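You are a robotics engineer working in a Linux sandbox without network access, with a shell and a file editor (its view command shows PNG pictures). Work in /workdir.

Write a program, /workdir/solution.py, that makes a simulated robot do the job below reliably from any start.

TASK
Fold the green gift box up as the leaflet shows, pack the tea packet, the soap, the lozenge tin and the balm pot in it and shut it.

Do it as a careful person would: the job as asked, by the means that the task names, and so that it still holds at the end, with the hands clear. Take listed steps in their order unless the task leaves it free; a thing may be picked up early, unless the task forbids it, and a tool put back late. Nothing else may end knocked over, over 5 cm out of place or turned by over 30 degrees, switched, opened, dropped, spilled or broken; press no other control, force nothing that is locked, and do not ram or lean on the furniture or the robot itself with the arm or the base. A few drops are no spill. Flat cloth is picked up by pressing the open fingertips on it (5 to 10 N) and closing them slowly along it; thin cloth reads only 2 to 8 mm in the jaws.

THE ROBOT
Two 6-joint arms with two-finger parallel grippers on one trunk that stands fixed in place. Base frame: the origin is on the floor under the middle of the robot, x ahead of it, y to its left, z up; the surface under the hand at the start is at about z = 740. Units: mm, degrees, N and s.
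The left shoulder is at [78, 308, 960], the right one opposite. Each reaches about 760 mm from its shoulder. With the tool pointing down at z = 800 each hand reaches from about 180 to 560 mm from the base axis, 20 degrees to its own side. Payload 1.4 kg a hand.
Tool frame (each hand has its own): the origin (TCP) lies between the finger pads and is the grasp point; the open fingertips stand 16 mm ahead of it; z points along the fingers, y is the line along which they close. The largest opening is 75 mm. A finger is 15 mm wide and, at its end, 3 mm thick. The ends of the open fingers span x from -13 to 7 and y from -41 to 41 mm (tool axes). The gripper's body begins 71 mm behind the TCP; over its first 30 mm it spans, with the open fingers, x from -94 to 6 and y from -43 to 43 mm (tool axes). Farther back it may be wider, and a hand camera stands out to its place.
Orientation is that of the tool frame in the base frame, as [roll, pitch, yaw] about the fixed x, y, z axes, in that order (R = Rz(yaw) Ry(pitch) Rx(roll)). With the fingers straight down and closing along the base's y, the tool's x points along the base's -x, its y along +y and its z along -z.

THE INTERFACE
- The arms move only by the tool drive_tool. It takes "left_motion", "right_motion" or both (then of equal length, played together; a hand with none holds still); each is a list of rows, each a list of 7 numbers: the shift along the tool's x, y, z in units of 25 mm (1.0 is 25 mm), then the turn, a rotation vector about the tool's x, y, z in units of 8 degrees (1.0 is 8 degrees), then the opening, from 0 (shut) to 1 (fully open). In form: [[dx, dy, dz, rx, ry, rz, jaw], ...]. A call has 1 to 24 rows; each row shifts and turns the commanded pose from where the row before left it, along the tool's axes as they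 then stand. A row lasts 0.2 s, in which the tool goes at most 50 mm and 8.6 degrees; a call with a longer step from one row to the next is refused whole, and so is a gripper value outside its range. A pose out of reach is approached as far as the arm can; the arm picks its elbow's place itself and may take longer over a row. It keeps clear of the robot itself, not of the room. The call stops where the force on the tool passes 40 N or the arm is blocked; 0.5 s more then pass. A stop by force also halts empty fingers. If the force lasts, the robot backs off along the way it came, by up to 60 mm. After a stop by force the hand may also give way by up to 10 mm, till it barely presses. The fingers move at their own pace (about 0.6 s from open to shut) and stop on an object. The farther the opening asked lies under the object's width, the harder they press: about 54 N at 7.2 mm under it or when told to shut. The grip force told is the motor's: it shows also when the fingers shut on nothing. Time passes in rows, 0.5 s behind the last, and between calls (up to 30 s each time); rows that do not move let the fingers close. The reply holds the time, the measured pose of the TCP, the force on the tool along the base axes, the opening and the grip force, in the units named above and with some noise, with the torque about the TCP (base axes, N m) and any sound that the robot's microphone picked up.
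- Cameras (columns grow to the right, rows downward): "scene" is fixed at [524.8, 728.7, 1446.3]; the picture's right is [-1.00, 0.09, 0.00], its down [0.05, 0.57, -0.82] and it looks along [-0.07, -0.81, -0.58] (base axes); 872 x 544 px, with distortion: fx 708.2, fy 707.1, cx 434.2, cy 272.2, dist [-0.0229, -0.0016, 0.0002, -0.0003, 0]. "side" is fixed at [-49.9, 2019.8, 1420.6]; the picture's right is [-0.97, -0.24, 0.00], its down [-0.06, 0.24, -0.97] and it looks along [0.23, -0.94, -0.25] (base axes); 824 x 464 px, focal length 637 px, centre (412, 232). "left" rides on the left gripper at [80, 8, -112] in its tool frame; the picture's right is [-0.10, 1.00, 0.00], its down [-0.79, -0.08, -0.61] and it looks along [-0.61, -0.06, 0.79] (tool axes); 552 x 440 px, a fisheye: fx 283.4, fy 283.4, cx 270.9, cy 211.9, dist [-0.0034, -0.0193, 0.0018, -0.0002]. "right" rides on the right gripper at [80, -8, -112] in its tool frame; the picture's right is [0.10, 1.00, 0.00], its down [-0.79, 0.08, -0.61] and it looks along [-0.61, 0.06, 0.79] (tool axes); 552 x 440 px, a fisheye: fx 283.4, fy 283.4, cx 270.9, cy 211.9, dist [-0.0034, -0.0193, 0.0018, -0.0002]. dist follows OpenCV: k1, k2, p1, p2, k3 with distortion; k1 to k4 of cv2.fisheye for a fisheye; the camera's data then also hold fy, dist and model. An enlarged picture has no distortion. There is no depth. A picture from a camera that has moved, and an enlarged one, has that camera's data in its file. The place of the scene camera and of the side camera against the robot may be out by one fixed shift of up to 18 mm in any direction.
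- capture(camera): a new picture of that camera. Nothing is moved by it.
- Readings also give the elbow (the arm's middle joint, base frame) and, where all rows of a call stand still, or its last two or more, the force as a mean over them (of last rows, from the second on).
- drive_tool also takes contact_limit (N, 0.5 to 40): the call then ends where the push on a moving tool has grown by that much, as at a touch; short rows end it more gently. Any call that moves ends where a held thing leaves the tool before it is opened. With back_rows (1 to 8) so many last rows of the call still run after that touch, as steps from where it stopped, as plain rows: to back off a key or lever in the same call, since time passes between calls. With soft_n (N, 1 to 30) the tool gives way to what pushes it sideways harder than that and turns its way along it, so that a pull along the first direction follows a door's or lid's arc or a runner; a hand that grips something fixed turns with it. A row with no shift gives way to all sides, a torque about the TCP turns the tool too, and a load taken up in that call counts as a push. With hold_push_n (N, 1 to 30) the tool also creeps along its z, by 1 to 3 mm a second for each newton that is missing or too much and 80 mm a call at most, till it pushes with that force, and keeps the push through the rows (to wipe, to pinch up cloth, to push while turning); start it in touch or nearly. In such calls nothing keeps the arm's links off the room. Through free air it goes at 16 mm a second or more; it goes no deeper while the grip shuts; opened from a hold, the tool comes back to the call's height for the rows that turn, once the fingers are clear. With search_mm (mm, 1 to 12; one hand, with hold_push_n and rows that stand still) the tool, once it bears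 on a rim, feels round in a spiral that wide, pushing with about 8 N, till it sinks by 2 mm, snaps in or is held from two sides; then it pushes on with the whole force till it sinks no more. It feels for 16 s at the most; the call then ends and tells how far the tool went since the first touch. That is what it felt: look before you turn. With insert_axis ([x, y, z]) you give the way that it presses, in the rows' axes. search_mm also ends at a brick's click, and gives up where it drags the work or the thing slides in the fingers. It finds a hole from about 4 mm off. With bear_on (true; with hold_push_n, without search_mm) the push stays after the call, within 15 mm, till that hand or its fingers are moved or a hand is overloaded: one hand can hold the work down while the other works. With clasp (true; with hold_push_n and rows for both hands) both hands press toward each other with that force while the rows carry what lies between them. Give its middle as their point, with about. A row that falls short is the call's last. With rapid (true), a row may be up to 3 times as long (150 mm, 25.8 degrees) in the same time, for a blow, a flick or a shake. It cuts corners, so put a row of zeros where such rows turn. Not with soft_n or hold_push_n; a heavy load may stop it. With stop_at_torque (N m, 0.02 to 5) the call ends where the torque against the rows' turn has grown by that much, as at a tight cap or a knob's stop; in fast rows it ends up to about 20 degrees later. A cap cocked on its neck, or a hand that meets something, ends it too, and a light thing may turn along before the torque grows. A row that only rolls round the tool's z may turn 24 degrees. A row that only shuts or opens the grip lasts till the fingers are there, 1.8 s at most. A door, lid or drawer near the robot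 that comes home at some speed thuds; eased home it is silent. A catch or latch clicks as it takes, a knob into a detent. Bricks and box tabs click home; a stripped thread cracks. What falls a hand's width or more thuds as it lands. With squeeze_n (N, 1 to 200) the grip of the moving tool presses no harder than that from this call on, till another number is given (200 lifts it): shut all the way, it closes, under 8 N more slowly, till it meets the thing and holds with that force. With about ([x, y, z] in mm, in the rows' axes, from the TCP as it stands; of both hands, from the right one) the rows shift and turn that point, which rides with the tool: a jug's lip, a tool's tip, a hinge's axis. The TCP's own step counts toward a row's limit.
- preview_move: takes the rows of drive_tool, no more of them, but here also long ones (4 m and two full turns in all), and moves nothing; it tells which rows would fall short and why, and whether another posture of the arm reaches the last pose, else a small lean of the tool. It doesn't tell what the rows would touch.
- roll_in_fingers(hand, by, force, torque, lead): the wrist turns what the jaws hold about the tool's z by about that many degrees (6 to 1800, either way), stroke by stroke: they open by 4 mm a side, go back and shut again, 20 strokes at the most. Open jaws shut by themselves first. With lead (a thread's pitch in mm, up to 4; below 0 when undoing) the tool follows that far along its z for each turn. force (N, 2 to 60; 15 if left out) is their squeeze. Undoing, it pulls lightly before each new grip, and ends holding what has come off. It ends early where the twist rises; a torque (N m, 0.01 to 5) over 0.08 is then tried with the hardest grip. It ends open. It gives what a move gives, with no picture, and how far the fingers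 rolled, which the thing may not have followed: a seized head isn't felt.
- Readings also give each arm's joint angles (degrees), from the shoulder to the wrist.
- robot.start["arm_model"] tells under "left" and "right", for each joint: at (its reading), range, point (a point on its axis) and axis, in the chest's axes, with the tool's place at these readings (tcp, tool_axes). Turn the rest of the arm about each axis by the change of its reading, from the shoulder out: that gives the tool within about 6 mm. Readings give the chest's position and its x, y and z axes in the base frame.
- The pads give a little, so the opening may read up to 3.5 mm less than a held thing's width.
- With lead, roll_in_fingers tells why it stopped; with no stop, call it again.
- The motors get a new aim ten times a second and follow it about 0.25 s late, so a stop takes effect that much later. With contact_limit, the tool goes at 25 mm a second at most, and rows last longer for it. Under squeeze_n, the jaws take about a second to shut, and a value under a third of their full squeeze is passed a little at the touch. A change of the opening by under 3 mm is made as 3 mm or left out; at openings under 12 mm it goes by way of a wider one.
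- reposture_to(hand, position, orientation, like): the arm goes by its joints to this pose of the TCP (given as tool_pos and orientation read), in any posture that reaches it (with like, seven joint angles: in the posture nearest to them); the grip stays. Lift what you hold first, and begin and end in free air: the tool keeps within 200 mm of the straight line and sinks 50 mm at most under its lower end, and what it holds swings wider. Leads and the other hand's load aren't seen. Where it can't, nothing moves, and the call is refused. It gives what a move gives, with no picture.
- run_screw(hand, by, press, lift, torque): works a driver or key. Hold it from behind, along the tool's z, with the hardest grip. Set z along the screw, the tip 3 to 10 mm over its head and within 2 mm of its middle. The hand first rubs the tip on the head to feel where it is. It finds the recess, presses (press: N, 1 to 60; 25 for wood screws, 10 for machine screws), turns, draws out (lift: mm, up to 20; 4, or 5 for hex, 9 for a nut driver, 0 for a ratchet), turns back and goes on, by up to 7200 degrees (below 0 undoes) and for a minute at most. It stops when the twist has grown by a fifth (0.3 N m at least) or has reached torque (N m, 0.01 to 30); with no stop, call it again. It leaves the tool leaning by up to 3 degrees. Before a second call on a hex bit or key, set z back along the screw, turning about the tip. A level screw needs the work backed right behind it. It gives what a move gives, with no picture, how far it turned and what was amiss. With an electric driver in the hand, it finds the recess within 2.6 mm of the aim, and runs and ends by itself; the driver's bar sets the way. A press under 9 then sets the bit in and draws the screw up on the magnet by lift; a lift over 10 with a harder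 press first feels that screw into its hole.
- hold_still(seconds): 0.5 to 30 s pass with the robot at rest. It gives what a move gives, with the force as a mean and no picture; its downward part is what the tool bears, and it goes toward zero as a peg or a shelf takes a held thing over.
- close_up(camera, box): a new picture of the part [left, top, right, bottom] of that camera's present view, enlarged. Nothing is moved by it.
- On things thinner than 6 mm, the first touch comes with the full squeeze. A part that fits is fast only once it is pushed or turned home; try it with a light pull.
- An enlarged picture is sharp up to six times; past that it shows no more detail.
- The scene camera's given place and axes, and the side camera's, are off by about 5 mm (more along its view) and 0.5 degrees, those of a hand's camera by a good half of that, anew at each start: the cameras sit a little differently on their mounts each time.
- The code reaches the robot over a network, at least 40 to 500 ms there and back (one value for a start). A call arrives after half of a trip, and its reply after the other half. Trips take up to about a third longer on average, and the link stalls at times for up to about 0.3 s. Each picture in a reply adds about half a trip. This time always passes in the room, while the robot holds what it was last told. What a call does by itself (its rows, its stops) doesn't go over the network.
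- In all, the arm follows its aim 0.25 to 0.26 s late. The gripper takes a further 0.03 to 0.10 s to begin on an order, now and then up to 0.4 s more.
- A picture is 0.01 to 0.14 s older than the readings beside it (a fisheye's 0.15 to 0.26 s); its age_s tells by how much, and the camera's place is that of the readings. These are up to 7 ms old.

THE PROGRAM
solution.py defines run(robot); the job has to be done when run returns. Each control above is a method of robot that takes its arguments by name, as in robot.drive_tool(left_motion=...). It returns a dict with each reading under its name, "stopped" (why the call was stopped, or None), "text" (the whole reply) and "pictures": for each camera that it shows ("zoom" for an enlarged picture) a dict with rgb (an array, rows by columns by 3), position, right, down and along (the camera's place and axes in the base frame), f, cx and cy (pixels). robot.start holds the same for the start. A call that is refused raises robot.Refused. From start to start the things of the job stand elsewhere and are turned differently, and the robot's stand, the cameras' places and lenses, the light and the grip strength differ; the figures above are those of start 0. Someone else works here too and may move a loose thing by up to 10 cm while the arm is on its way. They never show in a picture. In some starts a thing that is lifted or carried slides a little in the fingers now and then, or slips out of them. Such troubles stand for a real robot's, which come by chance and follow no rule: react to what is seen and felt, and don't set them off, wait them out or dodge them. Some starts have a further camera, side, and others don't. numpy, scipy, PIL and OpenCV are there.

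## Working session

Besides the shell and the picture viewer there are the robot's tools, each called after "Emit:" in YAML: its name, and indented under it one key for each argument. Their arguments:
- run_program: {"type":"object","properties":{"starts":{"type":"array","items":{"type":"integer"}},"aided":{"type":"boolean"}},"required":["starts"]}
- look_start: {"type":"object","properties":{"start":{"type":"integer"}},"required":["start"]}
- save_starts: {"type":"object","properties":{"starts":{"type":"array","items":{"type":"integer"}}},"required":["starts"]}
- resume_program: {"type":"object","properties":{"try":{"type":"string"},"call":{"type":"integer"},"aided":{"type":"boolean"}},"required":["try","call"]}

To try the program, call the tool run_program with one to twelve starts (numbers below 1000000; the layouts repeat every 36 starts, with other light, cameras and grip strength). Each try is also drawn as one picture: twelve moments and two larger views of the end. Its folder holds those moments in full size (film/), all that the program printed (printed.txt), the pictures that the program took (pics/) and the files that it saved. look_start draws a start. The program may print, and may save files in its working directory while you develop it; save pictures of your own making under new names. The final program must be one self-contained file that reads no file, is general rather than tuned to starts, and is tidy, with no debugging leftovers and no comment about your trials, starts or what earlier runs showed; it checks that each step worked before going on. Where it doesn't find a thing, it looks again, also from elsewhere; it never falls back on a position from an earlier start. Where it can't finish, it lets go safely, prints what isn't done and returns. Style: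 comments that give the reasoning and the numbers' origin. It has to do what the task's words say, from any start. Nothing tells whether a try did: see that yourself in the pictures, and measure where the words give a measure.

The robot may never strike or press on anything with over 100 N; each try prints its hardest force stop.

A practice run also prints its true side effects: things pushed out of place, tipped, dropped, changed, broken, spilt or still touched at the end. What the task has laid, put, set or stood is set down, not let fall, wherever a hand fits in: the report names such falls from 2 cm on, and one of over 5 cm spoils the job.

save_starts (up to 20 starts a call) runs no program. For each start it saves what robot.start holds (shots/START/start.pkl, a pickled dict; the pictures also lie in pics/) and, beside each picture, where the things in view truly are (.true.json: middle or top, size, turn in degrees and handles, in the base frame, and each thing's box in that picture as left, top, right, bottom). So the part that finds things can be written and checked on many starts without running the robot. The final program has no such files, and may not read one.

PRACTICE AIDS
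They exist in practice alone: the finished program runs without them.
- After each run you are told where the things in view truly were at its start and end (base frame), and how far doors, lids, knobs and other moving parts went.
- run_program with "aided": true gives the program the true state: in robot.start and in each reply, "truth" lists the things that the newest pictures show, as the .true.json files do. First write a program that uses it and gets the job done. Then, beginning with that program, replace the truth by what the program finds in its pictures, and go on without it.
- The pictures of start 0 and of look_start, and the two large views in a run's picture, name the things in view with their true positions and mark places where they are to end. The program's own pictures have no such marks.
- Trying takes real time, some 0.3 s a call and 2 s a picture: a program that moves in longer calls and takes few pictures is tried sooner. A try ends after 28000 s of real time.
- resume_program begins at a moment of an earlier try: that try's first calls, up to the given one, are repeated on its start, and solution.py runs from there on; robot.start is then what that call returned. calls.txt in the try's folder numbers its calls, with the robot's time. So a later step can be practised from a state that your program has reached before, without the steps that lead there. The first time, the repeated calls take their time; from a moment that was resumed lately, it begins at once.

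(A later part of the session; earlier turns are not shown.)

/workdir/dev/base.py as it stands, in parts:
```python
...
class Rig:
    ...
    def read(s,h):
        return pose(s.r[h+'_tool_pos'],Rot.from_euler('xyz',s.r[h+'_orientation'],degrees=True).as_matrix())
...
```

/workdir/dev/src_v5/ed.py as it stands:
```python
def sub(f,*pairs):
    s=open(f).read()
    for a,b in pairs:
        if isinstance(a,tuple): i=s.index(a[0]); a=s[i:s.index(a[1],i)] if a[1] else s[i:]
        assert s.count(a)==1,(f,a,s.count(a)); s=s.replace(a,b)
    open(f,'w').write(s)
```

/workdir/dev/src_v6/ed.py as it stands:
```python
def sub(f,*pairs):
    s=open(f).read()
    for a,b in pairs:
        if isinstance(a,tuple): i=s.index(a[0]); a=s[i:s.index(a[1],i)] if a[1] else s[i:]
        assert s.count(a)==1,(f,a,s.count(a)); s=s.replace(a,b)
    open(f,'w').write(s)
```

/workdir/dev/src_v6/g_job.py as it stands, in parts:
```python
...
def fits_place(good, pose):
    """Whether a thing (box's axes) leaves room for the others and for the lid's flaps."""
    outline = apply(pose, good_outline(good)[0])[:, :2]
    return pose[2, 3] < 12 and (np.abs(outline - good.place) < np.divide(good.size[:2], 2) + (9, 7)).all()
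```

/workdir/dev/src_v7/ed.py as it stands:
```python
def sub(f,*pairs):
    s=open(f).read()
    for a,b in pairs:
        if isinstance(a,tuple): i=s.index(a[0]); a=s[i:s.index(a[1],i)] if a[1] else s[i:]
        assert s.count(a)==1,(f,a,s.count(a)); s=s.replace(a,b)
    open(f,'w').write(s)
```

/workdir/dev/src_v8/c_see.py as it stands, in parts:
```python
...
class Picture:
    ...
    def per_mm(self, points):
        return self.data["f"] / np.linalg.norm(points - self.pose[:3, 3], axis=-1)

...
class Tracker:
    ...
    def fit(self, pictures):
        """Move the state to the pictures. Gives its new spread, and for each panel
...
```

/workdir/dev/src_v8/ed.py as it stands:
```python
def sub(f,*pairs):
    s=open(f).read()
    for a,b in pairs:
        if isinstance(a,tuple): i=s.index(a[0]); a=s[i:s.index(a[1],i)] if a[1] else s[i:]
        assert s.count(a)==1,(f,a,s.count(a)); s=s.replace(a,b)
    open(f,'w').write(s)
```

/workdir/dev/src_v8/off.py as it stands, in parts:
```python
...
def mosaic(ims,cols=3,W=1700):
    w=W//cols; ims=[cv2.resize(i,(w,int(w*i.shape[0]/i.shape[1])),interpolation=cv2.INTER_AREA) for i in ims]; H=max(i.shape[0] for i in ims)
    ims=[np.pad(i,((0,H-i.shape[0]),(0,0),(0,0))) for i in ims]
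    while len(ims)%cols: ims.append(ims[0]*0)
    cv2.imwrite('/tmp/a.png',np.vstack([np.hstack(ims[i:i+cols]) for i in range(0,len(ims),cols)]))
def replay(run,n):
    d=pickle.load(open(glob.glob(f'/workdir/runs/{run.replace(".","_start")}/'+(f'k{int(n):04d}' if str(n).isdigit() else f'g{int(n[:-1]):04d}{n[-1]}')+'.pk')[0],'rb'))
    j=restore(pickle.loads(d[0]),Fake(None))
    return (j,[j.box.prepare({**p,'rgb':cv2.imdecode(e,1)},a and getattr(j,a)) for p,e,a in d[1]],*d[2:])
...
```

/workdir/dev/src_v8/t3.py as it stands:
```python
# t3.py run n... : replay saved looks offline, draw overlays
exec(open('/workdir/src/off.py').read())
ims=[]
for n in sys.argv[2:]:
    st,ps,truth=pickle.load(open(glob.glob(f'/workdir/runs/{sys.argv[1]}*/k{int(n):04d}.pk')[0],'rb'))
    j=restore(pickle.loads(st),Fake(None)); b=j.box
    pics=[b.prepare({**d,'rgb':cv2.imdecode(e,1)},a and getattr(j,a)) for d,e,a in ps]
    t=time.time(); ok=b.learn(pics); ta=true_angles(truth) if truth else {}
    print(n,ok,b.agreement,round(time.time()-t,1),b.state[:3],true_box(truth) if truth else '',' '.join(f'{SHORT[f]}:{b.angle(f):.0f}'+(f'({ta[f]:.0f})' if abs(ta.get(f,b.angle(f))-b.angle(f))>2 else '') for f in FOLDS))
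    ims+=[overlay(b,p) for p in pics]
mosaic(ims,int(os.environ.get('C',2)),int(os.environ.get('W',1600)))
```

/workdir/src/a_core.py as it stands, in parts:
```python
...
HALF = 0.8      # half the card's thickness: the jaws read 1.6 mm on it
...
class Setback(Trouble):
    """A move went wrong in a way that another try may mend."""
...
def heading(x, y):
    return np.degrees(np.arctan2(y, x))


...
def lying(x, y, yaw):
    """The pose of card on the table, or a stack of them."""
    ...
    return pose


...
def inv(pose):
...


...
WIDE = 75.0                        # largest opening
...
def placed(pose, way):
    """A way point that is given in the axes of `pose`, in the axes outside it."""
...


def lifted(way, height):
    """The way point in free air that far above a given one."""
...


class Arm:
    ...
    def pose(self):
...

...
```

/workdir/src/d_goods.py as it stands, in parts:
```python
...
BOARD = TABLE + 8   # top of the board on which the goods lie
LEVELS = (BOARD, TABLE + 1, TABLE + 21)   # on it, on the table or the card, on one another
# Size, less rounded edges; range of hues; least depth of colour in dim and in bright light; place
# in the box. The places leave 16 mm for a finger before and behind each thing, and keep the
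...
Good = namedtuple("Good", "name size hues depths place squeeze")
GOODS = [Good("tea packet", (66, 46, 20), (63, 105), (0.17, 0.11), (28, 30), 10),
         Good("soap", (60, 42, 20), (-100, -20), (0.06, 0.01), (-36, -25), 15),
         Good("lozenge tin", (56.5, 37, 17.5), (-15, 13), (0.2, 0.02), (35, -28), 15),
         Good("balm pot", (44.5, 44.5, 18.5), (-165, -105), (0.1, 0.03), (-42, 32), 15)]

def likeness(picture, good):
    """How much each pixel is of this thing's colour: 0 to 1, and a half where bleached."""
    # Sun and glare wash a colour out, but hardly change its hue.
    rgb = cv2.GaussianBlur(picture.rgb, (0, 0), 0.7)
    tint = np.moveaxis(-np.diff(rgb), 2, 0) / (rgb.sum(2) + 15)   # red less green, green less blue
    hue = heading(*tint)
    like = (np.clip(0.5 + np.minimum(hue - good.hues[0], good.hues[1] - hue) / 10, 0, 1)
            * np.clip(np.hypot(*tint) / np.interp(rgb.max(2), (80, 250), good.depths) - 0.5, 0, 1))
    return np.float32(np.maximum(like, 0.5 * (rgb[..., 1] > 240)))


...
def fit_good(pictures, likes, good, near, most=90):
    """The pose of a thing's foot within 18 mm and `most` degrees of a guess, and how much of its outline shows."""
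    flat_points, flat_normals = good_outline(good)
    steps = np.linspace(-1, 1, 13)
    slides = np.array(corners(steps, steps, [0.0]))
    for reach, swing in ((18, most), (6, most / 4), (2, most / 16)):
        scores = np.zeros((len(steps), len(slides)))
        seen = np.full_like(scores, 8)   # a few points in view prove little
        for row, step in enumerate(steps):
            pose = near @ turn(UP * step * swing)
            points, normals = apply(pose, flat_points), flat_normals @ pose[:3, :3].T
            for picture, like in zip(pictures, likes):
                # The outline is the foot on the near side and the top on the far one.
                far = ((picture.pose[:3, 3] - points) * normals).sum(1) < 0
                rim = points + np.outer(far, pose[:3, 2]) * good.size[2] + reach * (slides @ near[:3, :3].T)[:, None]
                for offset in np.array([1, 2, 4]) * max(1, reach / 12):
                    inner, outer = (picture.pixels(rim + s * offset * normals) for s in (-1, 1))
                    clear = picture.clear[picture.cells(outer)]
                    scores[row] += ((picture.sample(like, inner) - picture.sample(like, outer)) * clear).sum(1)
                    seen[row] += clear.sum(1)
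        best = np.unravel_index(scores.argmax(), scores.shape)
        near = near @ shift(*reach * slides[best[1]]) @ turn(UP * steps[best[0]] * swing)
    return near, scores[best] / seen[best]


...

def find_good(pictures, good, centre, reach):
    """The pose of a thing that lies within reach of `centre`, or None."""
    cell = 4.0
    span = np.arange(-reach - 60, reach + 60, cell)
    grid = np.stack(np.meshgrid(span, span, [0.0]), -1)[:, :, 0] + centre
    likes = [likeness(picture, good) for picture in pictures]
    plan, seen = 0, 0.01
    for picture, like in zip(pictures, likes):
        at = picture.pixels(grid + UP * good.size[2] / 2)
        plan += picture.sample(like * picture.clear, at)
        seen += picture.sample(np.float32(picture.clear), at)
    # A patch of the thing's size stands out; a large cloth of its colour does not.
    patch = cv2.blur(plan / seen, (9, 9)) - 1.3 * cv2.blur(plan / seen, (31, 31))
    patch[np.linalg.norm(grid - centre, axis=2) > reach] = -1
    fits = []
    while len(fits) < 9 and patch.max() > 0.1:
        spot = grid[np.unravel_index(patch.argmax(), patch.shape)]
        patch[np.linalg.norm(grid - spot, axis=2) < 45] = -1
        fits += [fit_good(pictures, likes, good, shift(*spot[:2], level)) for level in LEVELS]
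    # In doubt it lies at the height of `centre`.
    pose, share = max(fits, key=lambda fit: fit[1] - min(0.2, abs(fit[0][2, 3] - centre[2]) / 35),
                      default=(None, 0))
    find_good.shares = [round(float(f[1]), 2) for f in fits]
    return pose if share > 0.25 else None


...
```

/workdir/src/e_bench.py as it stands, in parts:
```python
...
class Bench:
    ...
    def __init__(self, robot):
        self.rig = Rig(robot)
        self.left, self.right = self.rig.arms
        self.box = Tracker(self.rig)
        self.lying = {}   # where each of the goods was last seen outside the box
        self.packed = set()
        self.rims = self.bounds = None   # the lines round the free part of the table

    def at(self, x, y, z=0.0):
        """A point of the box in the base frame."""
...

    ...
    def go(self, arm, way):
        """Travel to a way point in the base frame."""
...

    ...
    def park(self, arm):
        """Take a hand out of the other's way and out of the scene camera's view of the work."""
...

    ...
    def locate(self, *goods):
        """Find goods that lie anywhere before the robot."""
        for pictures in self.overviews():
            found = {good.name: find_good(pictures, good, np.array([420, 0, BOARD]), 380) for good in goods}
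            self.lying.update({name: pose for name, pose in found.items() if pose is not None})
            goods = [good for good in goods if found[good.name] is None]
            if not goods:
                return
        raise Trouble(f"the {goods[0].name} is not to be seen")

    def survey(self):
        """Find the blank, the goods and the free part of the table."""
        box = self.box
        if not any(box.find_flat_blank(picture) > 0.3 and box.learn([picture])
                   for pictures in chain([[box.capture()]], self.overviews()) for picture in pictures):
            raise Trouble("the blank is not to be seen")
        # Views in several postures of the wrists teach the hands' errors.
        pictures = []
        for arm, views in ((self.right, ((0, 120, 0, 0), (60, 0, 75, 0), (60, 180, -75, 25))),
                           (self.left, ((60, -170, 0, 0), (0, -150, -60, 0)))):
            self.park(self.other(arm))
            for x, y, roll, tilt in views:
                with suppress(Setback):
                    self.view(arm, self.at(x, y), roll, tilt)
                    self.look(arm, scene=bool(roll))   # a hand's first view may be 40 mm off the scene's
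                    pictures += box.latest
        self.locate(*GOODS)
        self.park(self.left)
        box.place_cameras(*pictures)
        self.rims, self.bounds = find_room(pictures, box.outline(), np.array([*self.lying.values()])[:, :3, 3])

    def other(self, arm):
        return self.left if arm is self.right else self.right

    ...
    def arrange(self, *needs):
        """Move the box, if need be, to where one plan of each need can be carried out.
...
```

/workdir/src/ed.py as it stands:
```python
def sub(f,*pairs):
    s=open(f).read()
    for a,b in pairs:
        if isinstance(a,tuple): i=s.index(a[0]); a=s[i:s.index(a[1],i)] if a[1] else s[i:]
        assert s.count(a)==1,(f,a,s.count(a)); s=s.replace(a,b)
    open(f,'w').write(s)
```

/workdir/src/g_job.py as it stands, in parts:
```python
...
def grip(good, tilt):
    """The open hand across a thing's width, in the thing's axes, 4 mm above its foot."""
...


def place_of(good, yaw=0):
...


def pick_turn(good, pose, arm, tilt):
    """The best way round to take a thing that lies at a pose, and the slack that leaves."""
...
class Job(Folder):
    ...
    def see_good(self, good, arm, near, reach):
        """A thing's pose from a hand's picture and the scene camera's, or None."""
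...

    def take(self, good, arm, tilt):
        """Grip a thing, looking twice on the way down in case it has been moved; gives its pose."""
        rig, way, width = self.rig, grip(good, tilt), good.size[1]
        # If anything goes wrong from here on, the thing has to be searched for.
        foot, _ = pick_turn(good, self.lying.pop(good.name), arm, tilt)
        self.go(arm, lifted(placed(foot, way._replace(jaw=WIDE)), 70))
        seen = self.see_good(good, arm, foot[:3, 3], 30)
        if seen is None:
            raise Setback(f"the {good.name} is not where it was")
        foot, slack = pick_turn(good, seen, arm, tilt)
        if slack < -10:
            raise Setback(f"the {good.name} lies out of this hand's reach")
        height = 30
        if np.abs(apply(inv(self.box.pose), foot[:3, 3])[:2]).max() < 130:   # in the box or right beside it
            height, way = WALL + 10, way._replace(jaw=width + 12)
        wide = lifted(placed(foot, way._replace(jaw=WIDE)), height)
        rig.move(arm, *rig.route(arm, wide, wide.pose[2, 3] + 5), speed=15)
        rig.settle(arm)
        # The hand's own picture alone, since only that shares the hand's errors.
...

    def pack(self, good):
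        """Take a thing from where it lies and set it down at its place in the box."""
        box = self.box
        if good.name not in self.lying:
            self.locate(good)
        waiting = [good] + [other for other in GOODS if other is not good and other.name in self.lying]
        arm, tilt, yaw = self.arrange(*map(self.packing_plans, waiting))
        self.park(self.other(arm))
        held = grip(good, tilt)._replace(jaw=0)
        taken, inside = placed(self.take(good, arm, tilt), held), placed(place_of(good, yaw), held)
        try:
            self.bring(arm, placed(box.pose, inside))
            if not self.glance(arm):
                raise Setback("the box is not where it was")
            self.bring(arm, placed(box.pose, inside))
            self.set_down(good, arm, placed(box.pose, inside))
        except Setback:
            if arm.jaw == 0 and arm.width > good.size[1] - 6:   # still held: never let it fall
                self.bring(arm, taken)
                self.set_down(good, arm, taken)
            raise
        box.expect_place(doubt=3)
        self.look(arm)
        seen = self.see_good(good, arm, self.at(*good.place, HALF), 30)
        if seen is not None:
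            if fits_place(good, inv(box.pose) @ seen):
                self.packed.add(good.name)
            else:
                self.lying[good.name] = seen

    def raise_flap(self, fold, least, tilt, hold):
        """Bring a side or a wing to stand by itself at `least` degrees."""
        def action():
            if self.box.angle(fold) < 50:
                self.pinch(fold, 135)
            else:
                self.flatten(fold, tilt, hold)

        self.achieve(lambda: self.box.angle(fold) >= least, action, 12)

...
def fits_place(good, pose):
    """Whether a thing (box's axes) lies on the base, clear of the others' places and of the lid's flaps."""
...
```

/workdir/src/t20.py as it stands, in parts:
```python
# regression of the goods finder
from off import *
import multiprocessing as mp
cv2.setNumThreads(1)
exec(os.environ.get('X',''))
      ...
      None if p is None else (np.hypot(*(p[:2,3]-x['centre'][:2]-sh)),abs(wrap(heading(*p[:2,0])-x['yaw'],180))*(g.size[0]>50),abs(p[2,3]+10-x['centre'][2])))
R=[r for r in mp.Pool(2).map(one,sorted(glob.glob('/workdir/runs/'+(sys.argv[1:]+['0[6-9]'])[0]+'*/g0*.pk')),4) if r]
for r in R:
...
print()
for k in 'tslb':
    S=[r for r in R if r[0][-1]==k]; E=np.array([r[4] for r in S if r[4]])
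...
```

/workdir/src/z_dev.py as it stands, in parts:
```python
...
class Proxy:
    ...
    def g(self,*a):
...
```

```bash
cd /workdir/src && sed -i "s/^from off import \*/exec(open('off.py').read())/; s#'\*/g0\*.pk'#'*/g0*[%s].pk'%K#; s/for k in 'tslb'/for k in K/; s/^cv2.setNumThreads(1)/cv2.setNumThreads(1); K=os.environ.get('K','tslb')/" t20.py && python3 t20.py | cut -c1-1500
for v in "(63,105),(0.21,0.06)" "(68,105),(0.21,0.11)" "(68,105),(0.2,0.04)" "(60,105),(0.25,0.15)"; do echo $v; K=t X="GOODS[0]=Good(*GOODS[0][:2],$v,*GOODS[0][4:])" python3 t20.py | cut -c1-400; done
```

```text
061.41/20b 380 0.26/0.16 [8 0 1]; 061.41/20s 380 0.55/0.50 [3 0 0]; 061.41/20t 380 0.27/0.12 [3 0 0]; 065.41/21b 380 0.24/0.15 None; 065.41/21s 380 0.56/0.50 [3 0 0]; 065.41/21t 380 0.26/0.14 [2 3 0]; 065.41/24b 380 0.29/0.10 [6 0 1]; 065.41/516l 30 0.00/0.00 [32  0  6]; 065.47/21t 380 0.21/0.26 [256   5   0]; 069.50/834l 380 0.20/0.00 [26  1  7]; 069.50/837l 380 0.28/0.23 [2 0 7]; 069.50/858l 380 0.24/0.00 [26  0  7]; 069.50/861l 380 0.29/0.15 None; 069.50/883l 380 0.00/0.00 [27  3  7]; 069.50/903l 380 0.00/0.00 [27  3  7]; 069.50/906l 380 0.30/0.26 [5 1 7]; 069.52/739l 380 0.18/0.12 None; 069.52/766l 380 0.19/0.09 None; 069.52/769l 380 0.37/0.18 [ 2 10  7]; 069.52/789l 380 0.26/0.09 None; 069.52/792l 380 0.48/0.09 [ 0 10  7]; 069.52/815l 380 0.21/0.08 None; 073.67/21l 380 0.40/0.34 [6 0 1]; 073.69/618t 30 0.00/0.00 [33  0  0]; 075.68/699l 30 0.69/0.00 [40  0  1]; 075.72/21t 380 0.28/0.20 [14 88  0]; 075.73/520t 30 0.18/0.00 None; 075.76/541t 30 0.21/0.00 None; 
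t 112 true [21.2 38.  55.8] false [16.1 23.8 28.4] err [3.5 1.1 0.5] level 4 0
s 124 true [37.1 50.6 68.7] false [21.  46.5 55.2] err [4.  0.8 0.8] level 7 2
l 166 true [18.  37.6 56.8] false [ 0.  23.4 39.6] err [4.  1.2 1.8] level 30 1
b 123 true [30.1 46.  59. ] false [ 0.  15.4 20.5] err [3.8 0.  1.3] level 7 0
(63,105),(0.21,0.06)
061.41/20t 380 0.27/0.24 [2 1 0]; 065.41/21t 380 0.26/0.27 [211  82   0]; 065.47/21t 380 0.28/0.27 [13 89  0]; 073.69/618t 30 0.00/0.00 [33  0  0]; 075.73/520t 30 0.25/0.00 None; 075.76/541t 30 0.23/0.00 None; 
t 112 true [25.1 40.9 54.5] false [18.9 26.9 30.8] err [3.5 1.3 0.5] level 4 0
(68,105),(0.21,0.11)
061.41/20t 380 0.17/0.15 None; 065.41/21t 380 0.15/0.12 None; 065.41/479t 30 0.21/0.00 None; 065.47/21t 380 0.18/0.11 None; 069.53/21t 380 0.30/0.00 [1 0 0]; 071.57/21t 380 0.29/0.11 [10  0  0]; 073.56/18t 380 0.25/0.05 [15 88  0]; 073.63/21t 380 0.16/0.13 None; 073.67/21t 380 0.28/0.11 None; 073.69/618t 30 0.00/0.00 [33  0  0]; 075.56/18t 380 0.25/0.05 None; 075.72/21t 380 0.28/0.20 [14 88  0]; 0
t 112 true [15.9 27.6 48.6] false [11.1 16.2 20.1] err [3.8 1.2 0.6] level 4 0
(68,105),(0.2,0.04)
061.41/20t 380 0.17/0.35 None; 065.41/21t 380 0.14/0.25 None; 065.41/479t 30 0.22/0.00 None; 065.47/21t 380 0.35/0.24 [18 89  0]; 069.53/21t 380 0.30/0.11 [2 0 0]; 071.57/21t 380 0.29/0.13 [10  0  0]; 073.56/18t 380 0.26/0.08 [15 88  0]; 073.63/21t 380 0.17/0.21 None; 073.67/21t 380 0.28/0.13 None; 073.69/618t 30 0.00/0.00 [32  0  0]; 075.56/18t 380 0.26/0.07 [15 87  0]; 075.72/21t 380 0.31/0.33 [
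t 112 true [16.8 30.6 49.9] false [14.4 27.  35.2] err [4.1 1.7 0.5] level 4 0
(60,105),(0.25,0.15)
061.41/20t 380 0.24/0.11 None; 065.41/21t 380 0.24/0.12 None; 065.47/21t 380 0.18/0.18 None; 069.52/666t 30 0.27/0.00 [1 1 1]; 071.59/21t 380 0.29/0.11 [4 0 0]; 071.61/21t 380 0.30/0.09 [1 1 0]; 073.69/618t 30 0.00/0.00 [33  0  0]; 075.72/21t 380 0.25/0.20 [13 87  0]; 075.73/520t 30 0.19/0.00 None; 075.76/541t 30 0.31/0.00 None; 
t 112 true [19.8 30.9 49.8] false [10.5 16.7 20.5] err [3.3 1.1 0.5] level 4 0
```

```bash
cd /workdir/src && python3 - <<'E'
from ed import sub
sub('d_goods.py',(('    hue = heading(*tint)','    return np.float32(np.maximum(like'),'''    hue, least = heading(*tint), np.interp(rgb.max(2), (80, 250), good.depths)
    like = (np.clip(0.5 + np.minimum(hue - good.hues[0], good.hues[1] - hue) / 10, 0, 1)
            * np.clip(0.5 + (np.hypot(*tint) - least) / np.minimum(least, 0.07), 0, 1))
'''),('(63, 105), (0.17, 0.11)','(56, 105), (0.25, 0.14)'))
E
for v in "(56,105),(0.25,0.14)" "(56,105),(0.25,0.11)" "(60,105),(0.25,0.11)"; do echo $v; K=t X="GOODS[0]=Good(*GOODS[0][:2],$v,*GOODS[0][4:])" python3 t20.py | cut -c1-400; done
cat > /tmp/v.py <<'E'
exec(open('off.py').read())
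ims=[]
for a in sys.argv[1:]:
    j,ps,t,name,c,reach=replay(*a.split('/')); g=[g for g in GOODS if g.name==name][0]
    for q in ps: ims+=[cv2.resize(i,(440,330)) for i in(np.uint8(q.rgb[:,:,::-1]),np.uint8(255*likeness(q,g)*(.3+.7*q.clear))[...,None].repeat(3,2))]
mosaic(ims,4,1500)
E
python3 /tmp/v.py 065.41/21s 065.41/21t 075.73/520t 075.76/541t
```

```text
(56,105),(0.25,0.14)
065.47/21t 380 0.24/0.29 [290   5   0]; 069.52/666t 30 0.21/0.00 None; 073.69/618t 30 0.27/0.00 [33  0  0]; 075.73/520t 30 0.22/0.00 None; 
t 112 true [24.8 39.8 59.7] false [13.9 20.6 29.4] err [3.2 0.8 0.5] level 3 0
(56,105),(0.25,0.11)
065.47/21t 380 0.27/0.36 [292  15   0]; 073.69/618t 30 0.30/0.00 [33  0  0]; 075.73/520t 30 0.23/0.00 None; 
t 112 true [31.  44.1 59.9] false [18.4 24.2 35.9] err [3.2 0.8 0.5] level 3 0
(60,105),(0.25,0.11)
065.47/21t 380 0.22/0.35 [256   5   0]; 073.69/618t 30 0.00/0.00 [33  0  0]; 075.73/520t 30 0.21/0.00 None; 
t 112 true [23.9 39.7 57.5] false [17.2 25.3 34.6] err [3.2 0.7 0.5] level 4 0
```

View /tmp/a.png

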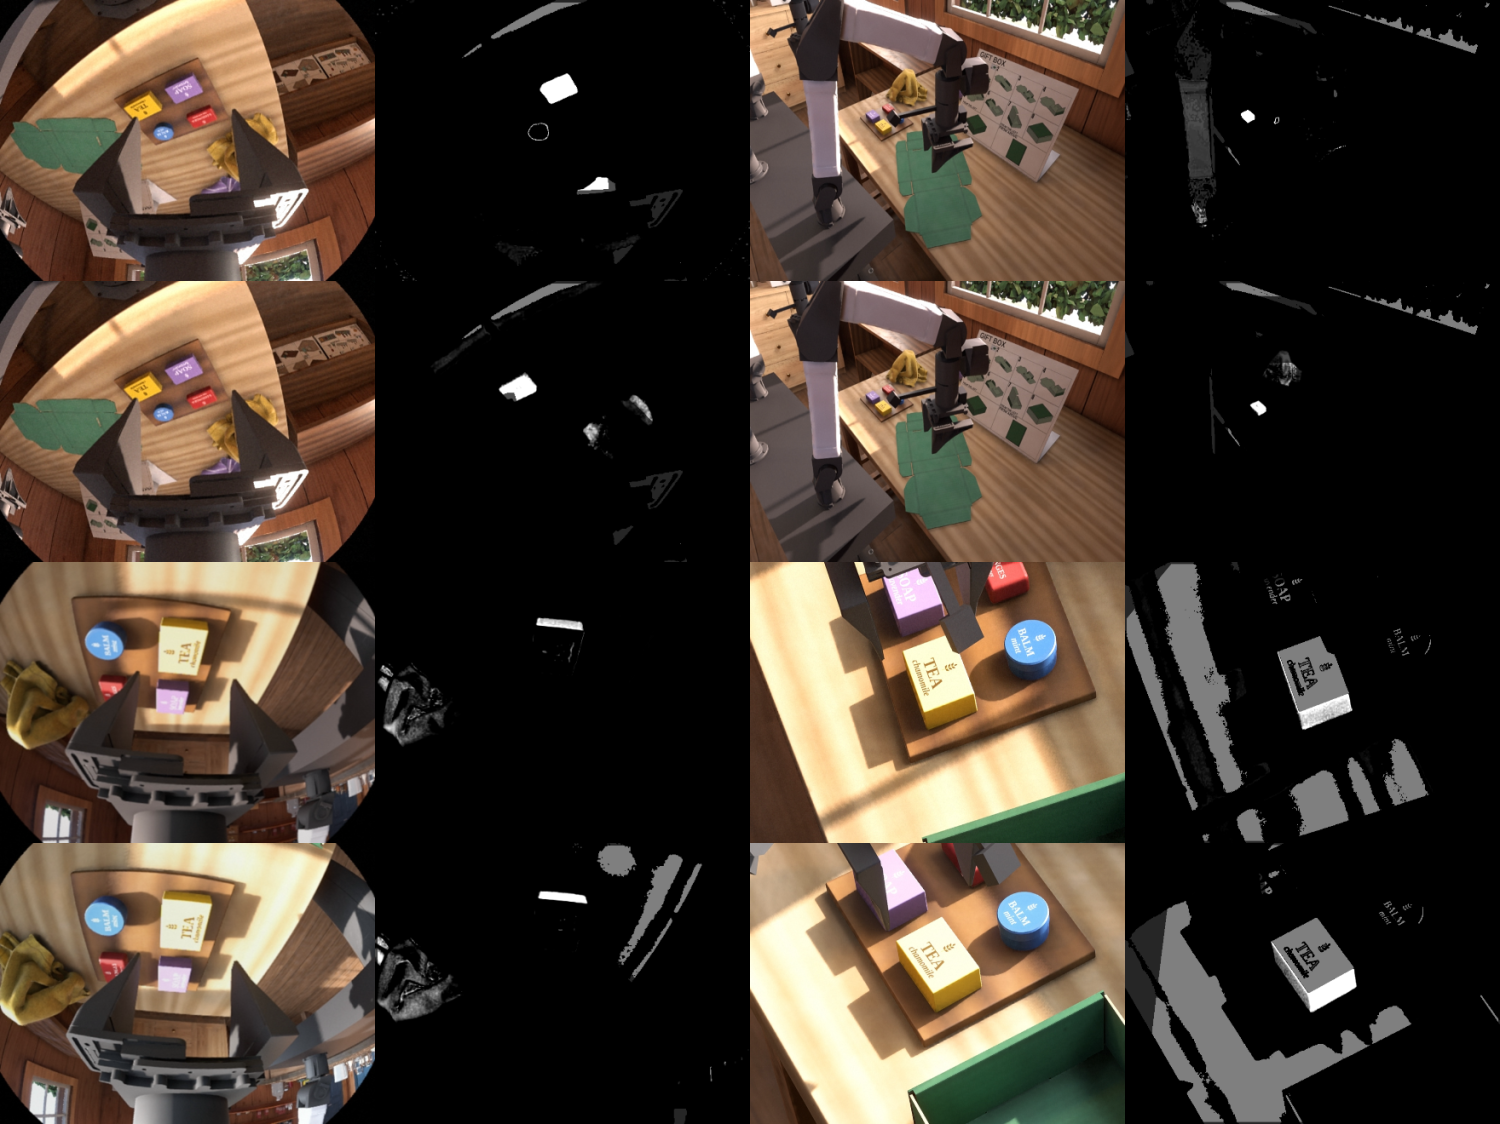

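```bash
cd /workdir/src && python3 - <<'E'
from ed import sub
sub('d_goods.py',(('# Size, less rounded edges','def likeness'),'''# Size, less rounded edges; range of hues; least depth of colour in dim and in bright light; the
# brightness past which that colour can't be told from sunlit wood; place in the box; grip.
# The places leave 16 mm for a finger before and behind each thing, and keep the lid's flaps free.
Good = namedtuple("Good", "name size hues depths bleached place squeeze")
GOODS = [Good("tea packet", (66, 46, 20), (56, 105), (0.25, 0.13), 200, (28, 30), 10),
         Good("soap", (60, 42, 20), (-100, -20), (0.06, 0.01), 235, (-36, -25), 15),
         Good("lozenge tin", (56.5, 37, 17.5), (-15, 13), (0.2, 0.02), 225, (35, -28), 15),
         Good("balm pot", (44.5, 44.5, 18.5), (-165, -105), (0.1, 0.03), 225, (-42, 32), 15)]


'''),('0.5 * (rgb[..., 1] > 240)','np.clip(0.25 + (rgb[..., 1] - good.bleached) / 60, 0, 0.5)'),
('np.array([1, 2, 4]) * max(1, reach / 12)','np.array([1, 2, 4]) * max(1, reach / 12, 0.8 / picture.per_mm(near[:3, 3]))'))
E
python3 t20.py | cut -c1-900
X="GOODS[:]=[g._replace(bleached=b,hues=h,depths=d) for g,b,h,d in zip(GOODS,(180,220,205,205),[(56,105),(-100,-20),(-15,17),(-170,-95)],[(.25,.13),(.06,.01),(.2,.02),(.08,.02)])]" python3 t20.py | cut -c1-900
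```

```text
061.41/20b 380 0.30/0.10 [7 0 1]; 061.41/20s 380 0.65/0.61 [3 1 0]; 065.41/21b 380 0.27/0.12 [8 0 1]; 065.41/21s 380 0.66/0.62 [3 0 0]; 065.41/516l 30 0.00/0.00 [32  0  6]; 065.47/21t 380 0.33/0.34 [262  89   0]; 069.50/834l 380 0.23/0.00 [24  4  7]; 069.50/858l 380 0.26/0.00 [26  0  7]; 069.50/883l 380 0.00/0.00 [26  0  7]; 069.50/903l 380 0.00/0.00 [27  3  7]; 069.52/739l 380 0.20/0.14 None; 069.52/766l 380 0.21/0.13 None; 069.52/789l 380 0.28/0.13 None; 069.52/792l 380 0.52/0.17 [ 0 10  7]; 069.52/815l 380 0.22/0.12 None; 071.59/21s 380 0.41/0.35 [2 0 0]; 073.67/21l 380 0.43/0.41 [5 0 1]; 073.69/618t 30 0.29/0.00 [33  0  0]; 075.68/699l 30 0.70/0.00 [40  0  1]; 
t 112 true [34.5 47.  62.3] false [19.5 26.5 33.7] err [3.2 1.  0.5] level 3 0
s 124 true [37.6 52.6 71.5] false [19.6 57.6 64.9] err [4.  0.8 0.8] level 7 2
l 166 true [20.4 41.7 59.2] false [11.8 23.5 42.6] err [3.9 1.1 1.9] level 32 1
b 123 true [33.4 50.9 62.3] false [ 8.1 15.6 20.3] err [3.8 0.  1.3] level 8 0
061.41/20s 380 0.65/0.61 [3 1 0]; 065.41/21s 380 0.66/0.62 [3 0 0]; 065.41/516l 30 0.00/0.00 [32  0  6]; 065.47/21t 380 0.34/0.34 [262  89   0]; 069.50/834l 380 0.00/0.00 [28 89  7]; 069.50/858l 380 0.00/0.00 None; 069.50/883l 380 0.00/0.00 None; 069.50/903l 380 0.00/0.00 None; 069.52/666t 30 0.29/0.00 [0 1 1]; 069.52/739l 380 0.22/0.17 None; 069.52/766l 380 0.24/0.18 None; 069.52/789l 380 0.30/0.19 None; 069.52/815l 380 0.24/0.17 None; 071.59/21s 380 0.43/0.35 [2 0 0]; 073.69/618t 30 0.29/0.00 [33  0  0]; 075.68/699l 30 0.71/0.00 [40  1  1]; 
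t 112 true [35.5 47.3 62.3] false [20.1 27.1 35.2] err [3.2 1.  0.5] level 3 0
s 124 true [38.1 52.5 71.5] false [19.7 49.  63. ] err [4.  0.8 0.8] level 7 2
l 166 true [ 0.  42.9 60.3] false [17.2 33.  44.2] err [3.6 1.2 1.8] level 29 1
b 123 true [39.4 54.8 66. ] false [13.6 19.7 22.5] err [3.6 0.  1.4] level 9 0
```

```bash
cd /workdir/src && python3 - <<'E'
from ed import sub
sub('d_goods.py',('(-165, -105), (0.1, 0.03), 225','(-170, -100), (0.08, 0.02), 205'),('0.13), 200','0.13), 195'),('0.01), 235','0.01), 230'),
('''def find_good(pictures, good, centre, reach):
    """The pose of a thing that lies within reach of `centre`, or None."""''','''def find_good(pictures, good, centre, reach, likely=None):
    """The pose of a thing that lies within reach of `centre`, or None.

    In doubt it lies at the height of `centre`, and near the point `likely`.
    """
    def merit(fit):
        place = fit[0][:3, 3]
        return (fit[1] - min(0.2, abs(place[2] - centre[2]) / 35)
                - (0 if likely is None else np.linalg.norm(place - likely) / 800))
'''),
(('    # In doubt it lies at the height of `centre`.\n    pose','    find_good.shares'),'    pose, share = max((fit for fit in fits if fit[1] > 0.25), key=merit, default=(None, 0))\n'),
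('return pose if share > 0.25 else None','return pose'),('pose, share = max((fit','pose, _ = max((fit'))
sub('e_bench.py',('''            found = {good.name: find_good(pictures, good, np.array([420, 0, BOARD]), 380) for good in goods}
''','''            found = {good.name: find_good(pictures, good, np.array([420, 0, BOARD]), 380, self.board)
                     for good in goods}
'''),("        self.packed = set()\n","        self.packed = set()\n        self.board = None   # the middle of the board on which the goods lie\n"),
('''        self.locate(*GOODS)
''','''        self.locate(*GOODS)
        # The board is under 200 mm long: what lies far from the rest is a cloth of the same colour.
        self.board = np.median([pose[:3, 3] for pose in self.lying.values()], 0)
        for good in GOODS:
            if np.linalg.norm(self.lying[good.name][:3, 3] - self.board) > 130:
                self.locate(good)
'''))
sub('g_job.py',(('    def take(self','        if slack < -10'),'''    def inspect(self, good, arm, tilt):
        """Look at a thing from right above, in case it has been moved; gives its pose."""
        # If anything goes wrong from here on, the thing has to be searched for.
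        foot, _ = pick_turn(good, self.lying.pop(good.name), arm, tilt)
        self.go(arm, lifted(placed(foot, grip(good, tilt)._replace(jaw=WIDE)), 70))
        seen = self.see_good(good, arm, foot[:3, 3], 30)
        if seen is None:
            raise Setback(f"the {good.name} is not where it was")
        return seen

    def take(self, good, seen, arm, tilt):
        """Grip a thing, looking once more on the way down; gives its pose."""
        rig, way, width = self.rig, grip(good, tilt), good.size[1]
        foot, slack = pick_turn(good, seen, arm, tilt)
'''),(('    def pack(self','        try:\n            self.bring'),'''    def transfer(self, good, seen, arm, tilt, yaw):
        """Take a thing and set it down at its place in the box; gives its new pose, or None."""
        box, held = self.box, grip(good, tilt)._replace(jaw=0)
        taken, inside = placed(self.take(good, seen, arm, tilt), held), placed(place_of(good, yaw), held)
'''),(('        seen = self.see_good(good, arm, self.at(*good.place','    def raise_flap'),'''        return self.see_good(good, arm, self.at(*good.place, HALF), 30)

    def pack(self, good):
        """Put a thing in the box, and note it as packed once it is seen to lie right."""
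        if good.name not in self.lying:
            self.locate(good)
        waiting = [good] + [other for other in GOODS if other is not good and other.name in self.lying]
        arm, tilt, yaw = self.arrange(*map(self.packing_plans, waiting))
        self.park(self.other(arm))
        seen = self.inspect(good, arm, tilt)
        if not fits_place(good, inv(self.box.pose) @ seen):
            seen = self.transfer(good, seen, arm, tilt, yaw)
        if seen is not None:
            if fits_place(good, inv(self.box.pose) @ seen):
                self.packed.add(good.name)
            else:
                self.lying[good.name] = seen

'''))
E
./l2 075.79 170 212; grep -h "^\(19\|20\|21\|22\). .*look" ../runs/075_start79/log.txt | cut -d'#' -f2; grep fold_ear ../runs/075_start79/log.txt | head -6;  C=3 python3 t3.py 075_start79 222 224
```

```text
== 075_start79
170  look rs  390/443 448 -281 212  
172  look r  127/146 448 -281 212  
186  look rs  427/466 437 -277 217  
170 fold_ear rbe | 430 -281 216
188  look r  103/124 437 -277 217  
195  look rs  343/388 426 -254 192  
186 carry 425,-253,191 | 419 -258 192
198  look r  86/110 426 -254 192  
210  look rs  306/338 425 -247 188  ERR lbe:-13 
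186 fold_ear lbe | 417 -250 187
212  look r  185/187 425 -247 188  ERR lbe:-13 
210 fold_ear lbe | 420 -245 184
TROUBLE it did not come right in 5 tries
end 262 483.2 real 952
21  look tea packet 380 [0.64, 0.58, 0.41, 0.33, 0.39, 0.32, 0.11, 0.08, 0.09] [0.  3.9] 0
21  look soap 380 [0.52, 0.49, 0.52, 0.3, 0.32, 0.28, 0.11, 0.11, 0.12] [-1.4  3.3] -1
21  look lozenge tin 380 [0.55, 0.6, 0.33, 0.27, 0.33, 0.19, 0.11, 0.1, 0.12] [-0.1  5.4] 1
21  look balm pot 380 [0.6, 0.51, 0.34, 0.09, 0.09, 0.1] [0.4 5.1] 0
 rs:89 rfe:91 rbe:95 ls:89 lfe:92 lbe:-8
 rs:88 rfe:91 rbe:95 ls:89 lfe:92 lbe:-8
 rs:87 rfe:91 rbe:94 ls:88 lfe:92 lbe:82
 rs:88 rfe:90 rbe:95 ls:88 lfe:92 lbe:82
 rs:88 rfe:91 rbe:94 ls:88 lfe:92 lbe:80
 rs:88 rfe:91 rbe:95 ls:88 lfe:92 lbe:95
146 fold_ear rfe | 441 -284 211 rfe:90
160 fold_ear lfe | 441 -285 211 lfe:91
170 fold_ear rbe | 430 -281 216 rbe:95
186 fold_ear lbe | 417 -250 187 lbe:95
210 fold_ear lbe | 420 -245 184 
222 fold_ear lbe | 423 -240 181 
222 True (302, 341) 1.1 [ 427.1 -241.4 -175.2] [ 420.  -245.   184.4] fro:-0 top:0 inn:0 bac:-0 lid:0 tuc:-0 rs:88 rfe:90 rbe:94 rw:0 ls:88 lfe:92 lbe:83(96) lw:-1
224 True (203, 208) 0.3 [ 427.2 -241.4 -175.2] [ 420.  -245.   184.4] fro:-0 top:0 inn:0 bac:-0 lid:0 tuc:-0 rs:88 rfe:91 rbe:95 rw:0 ls:88 lfe:92 lbe:95 lw:-1
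```

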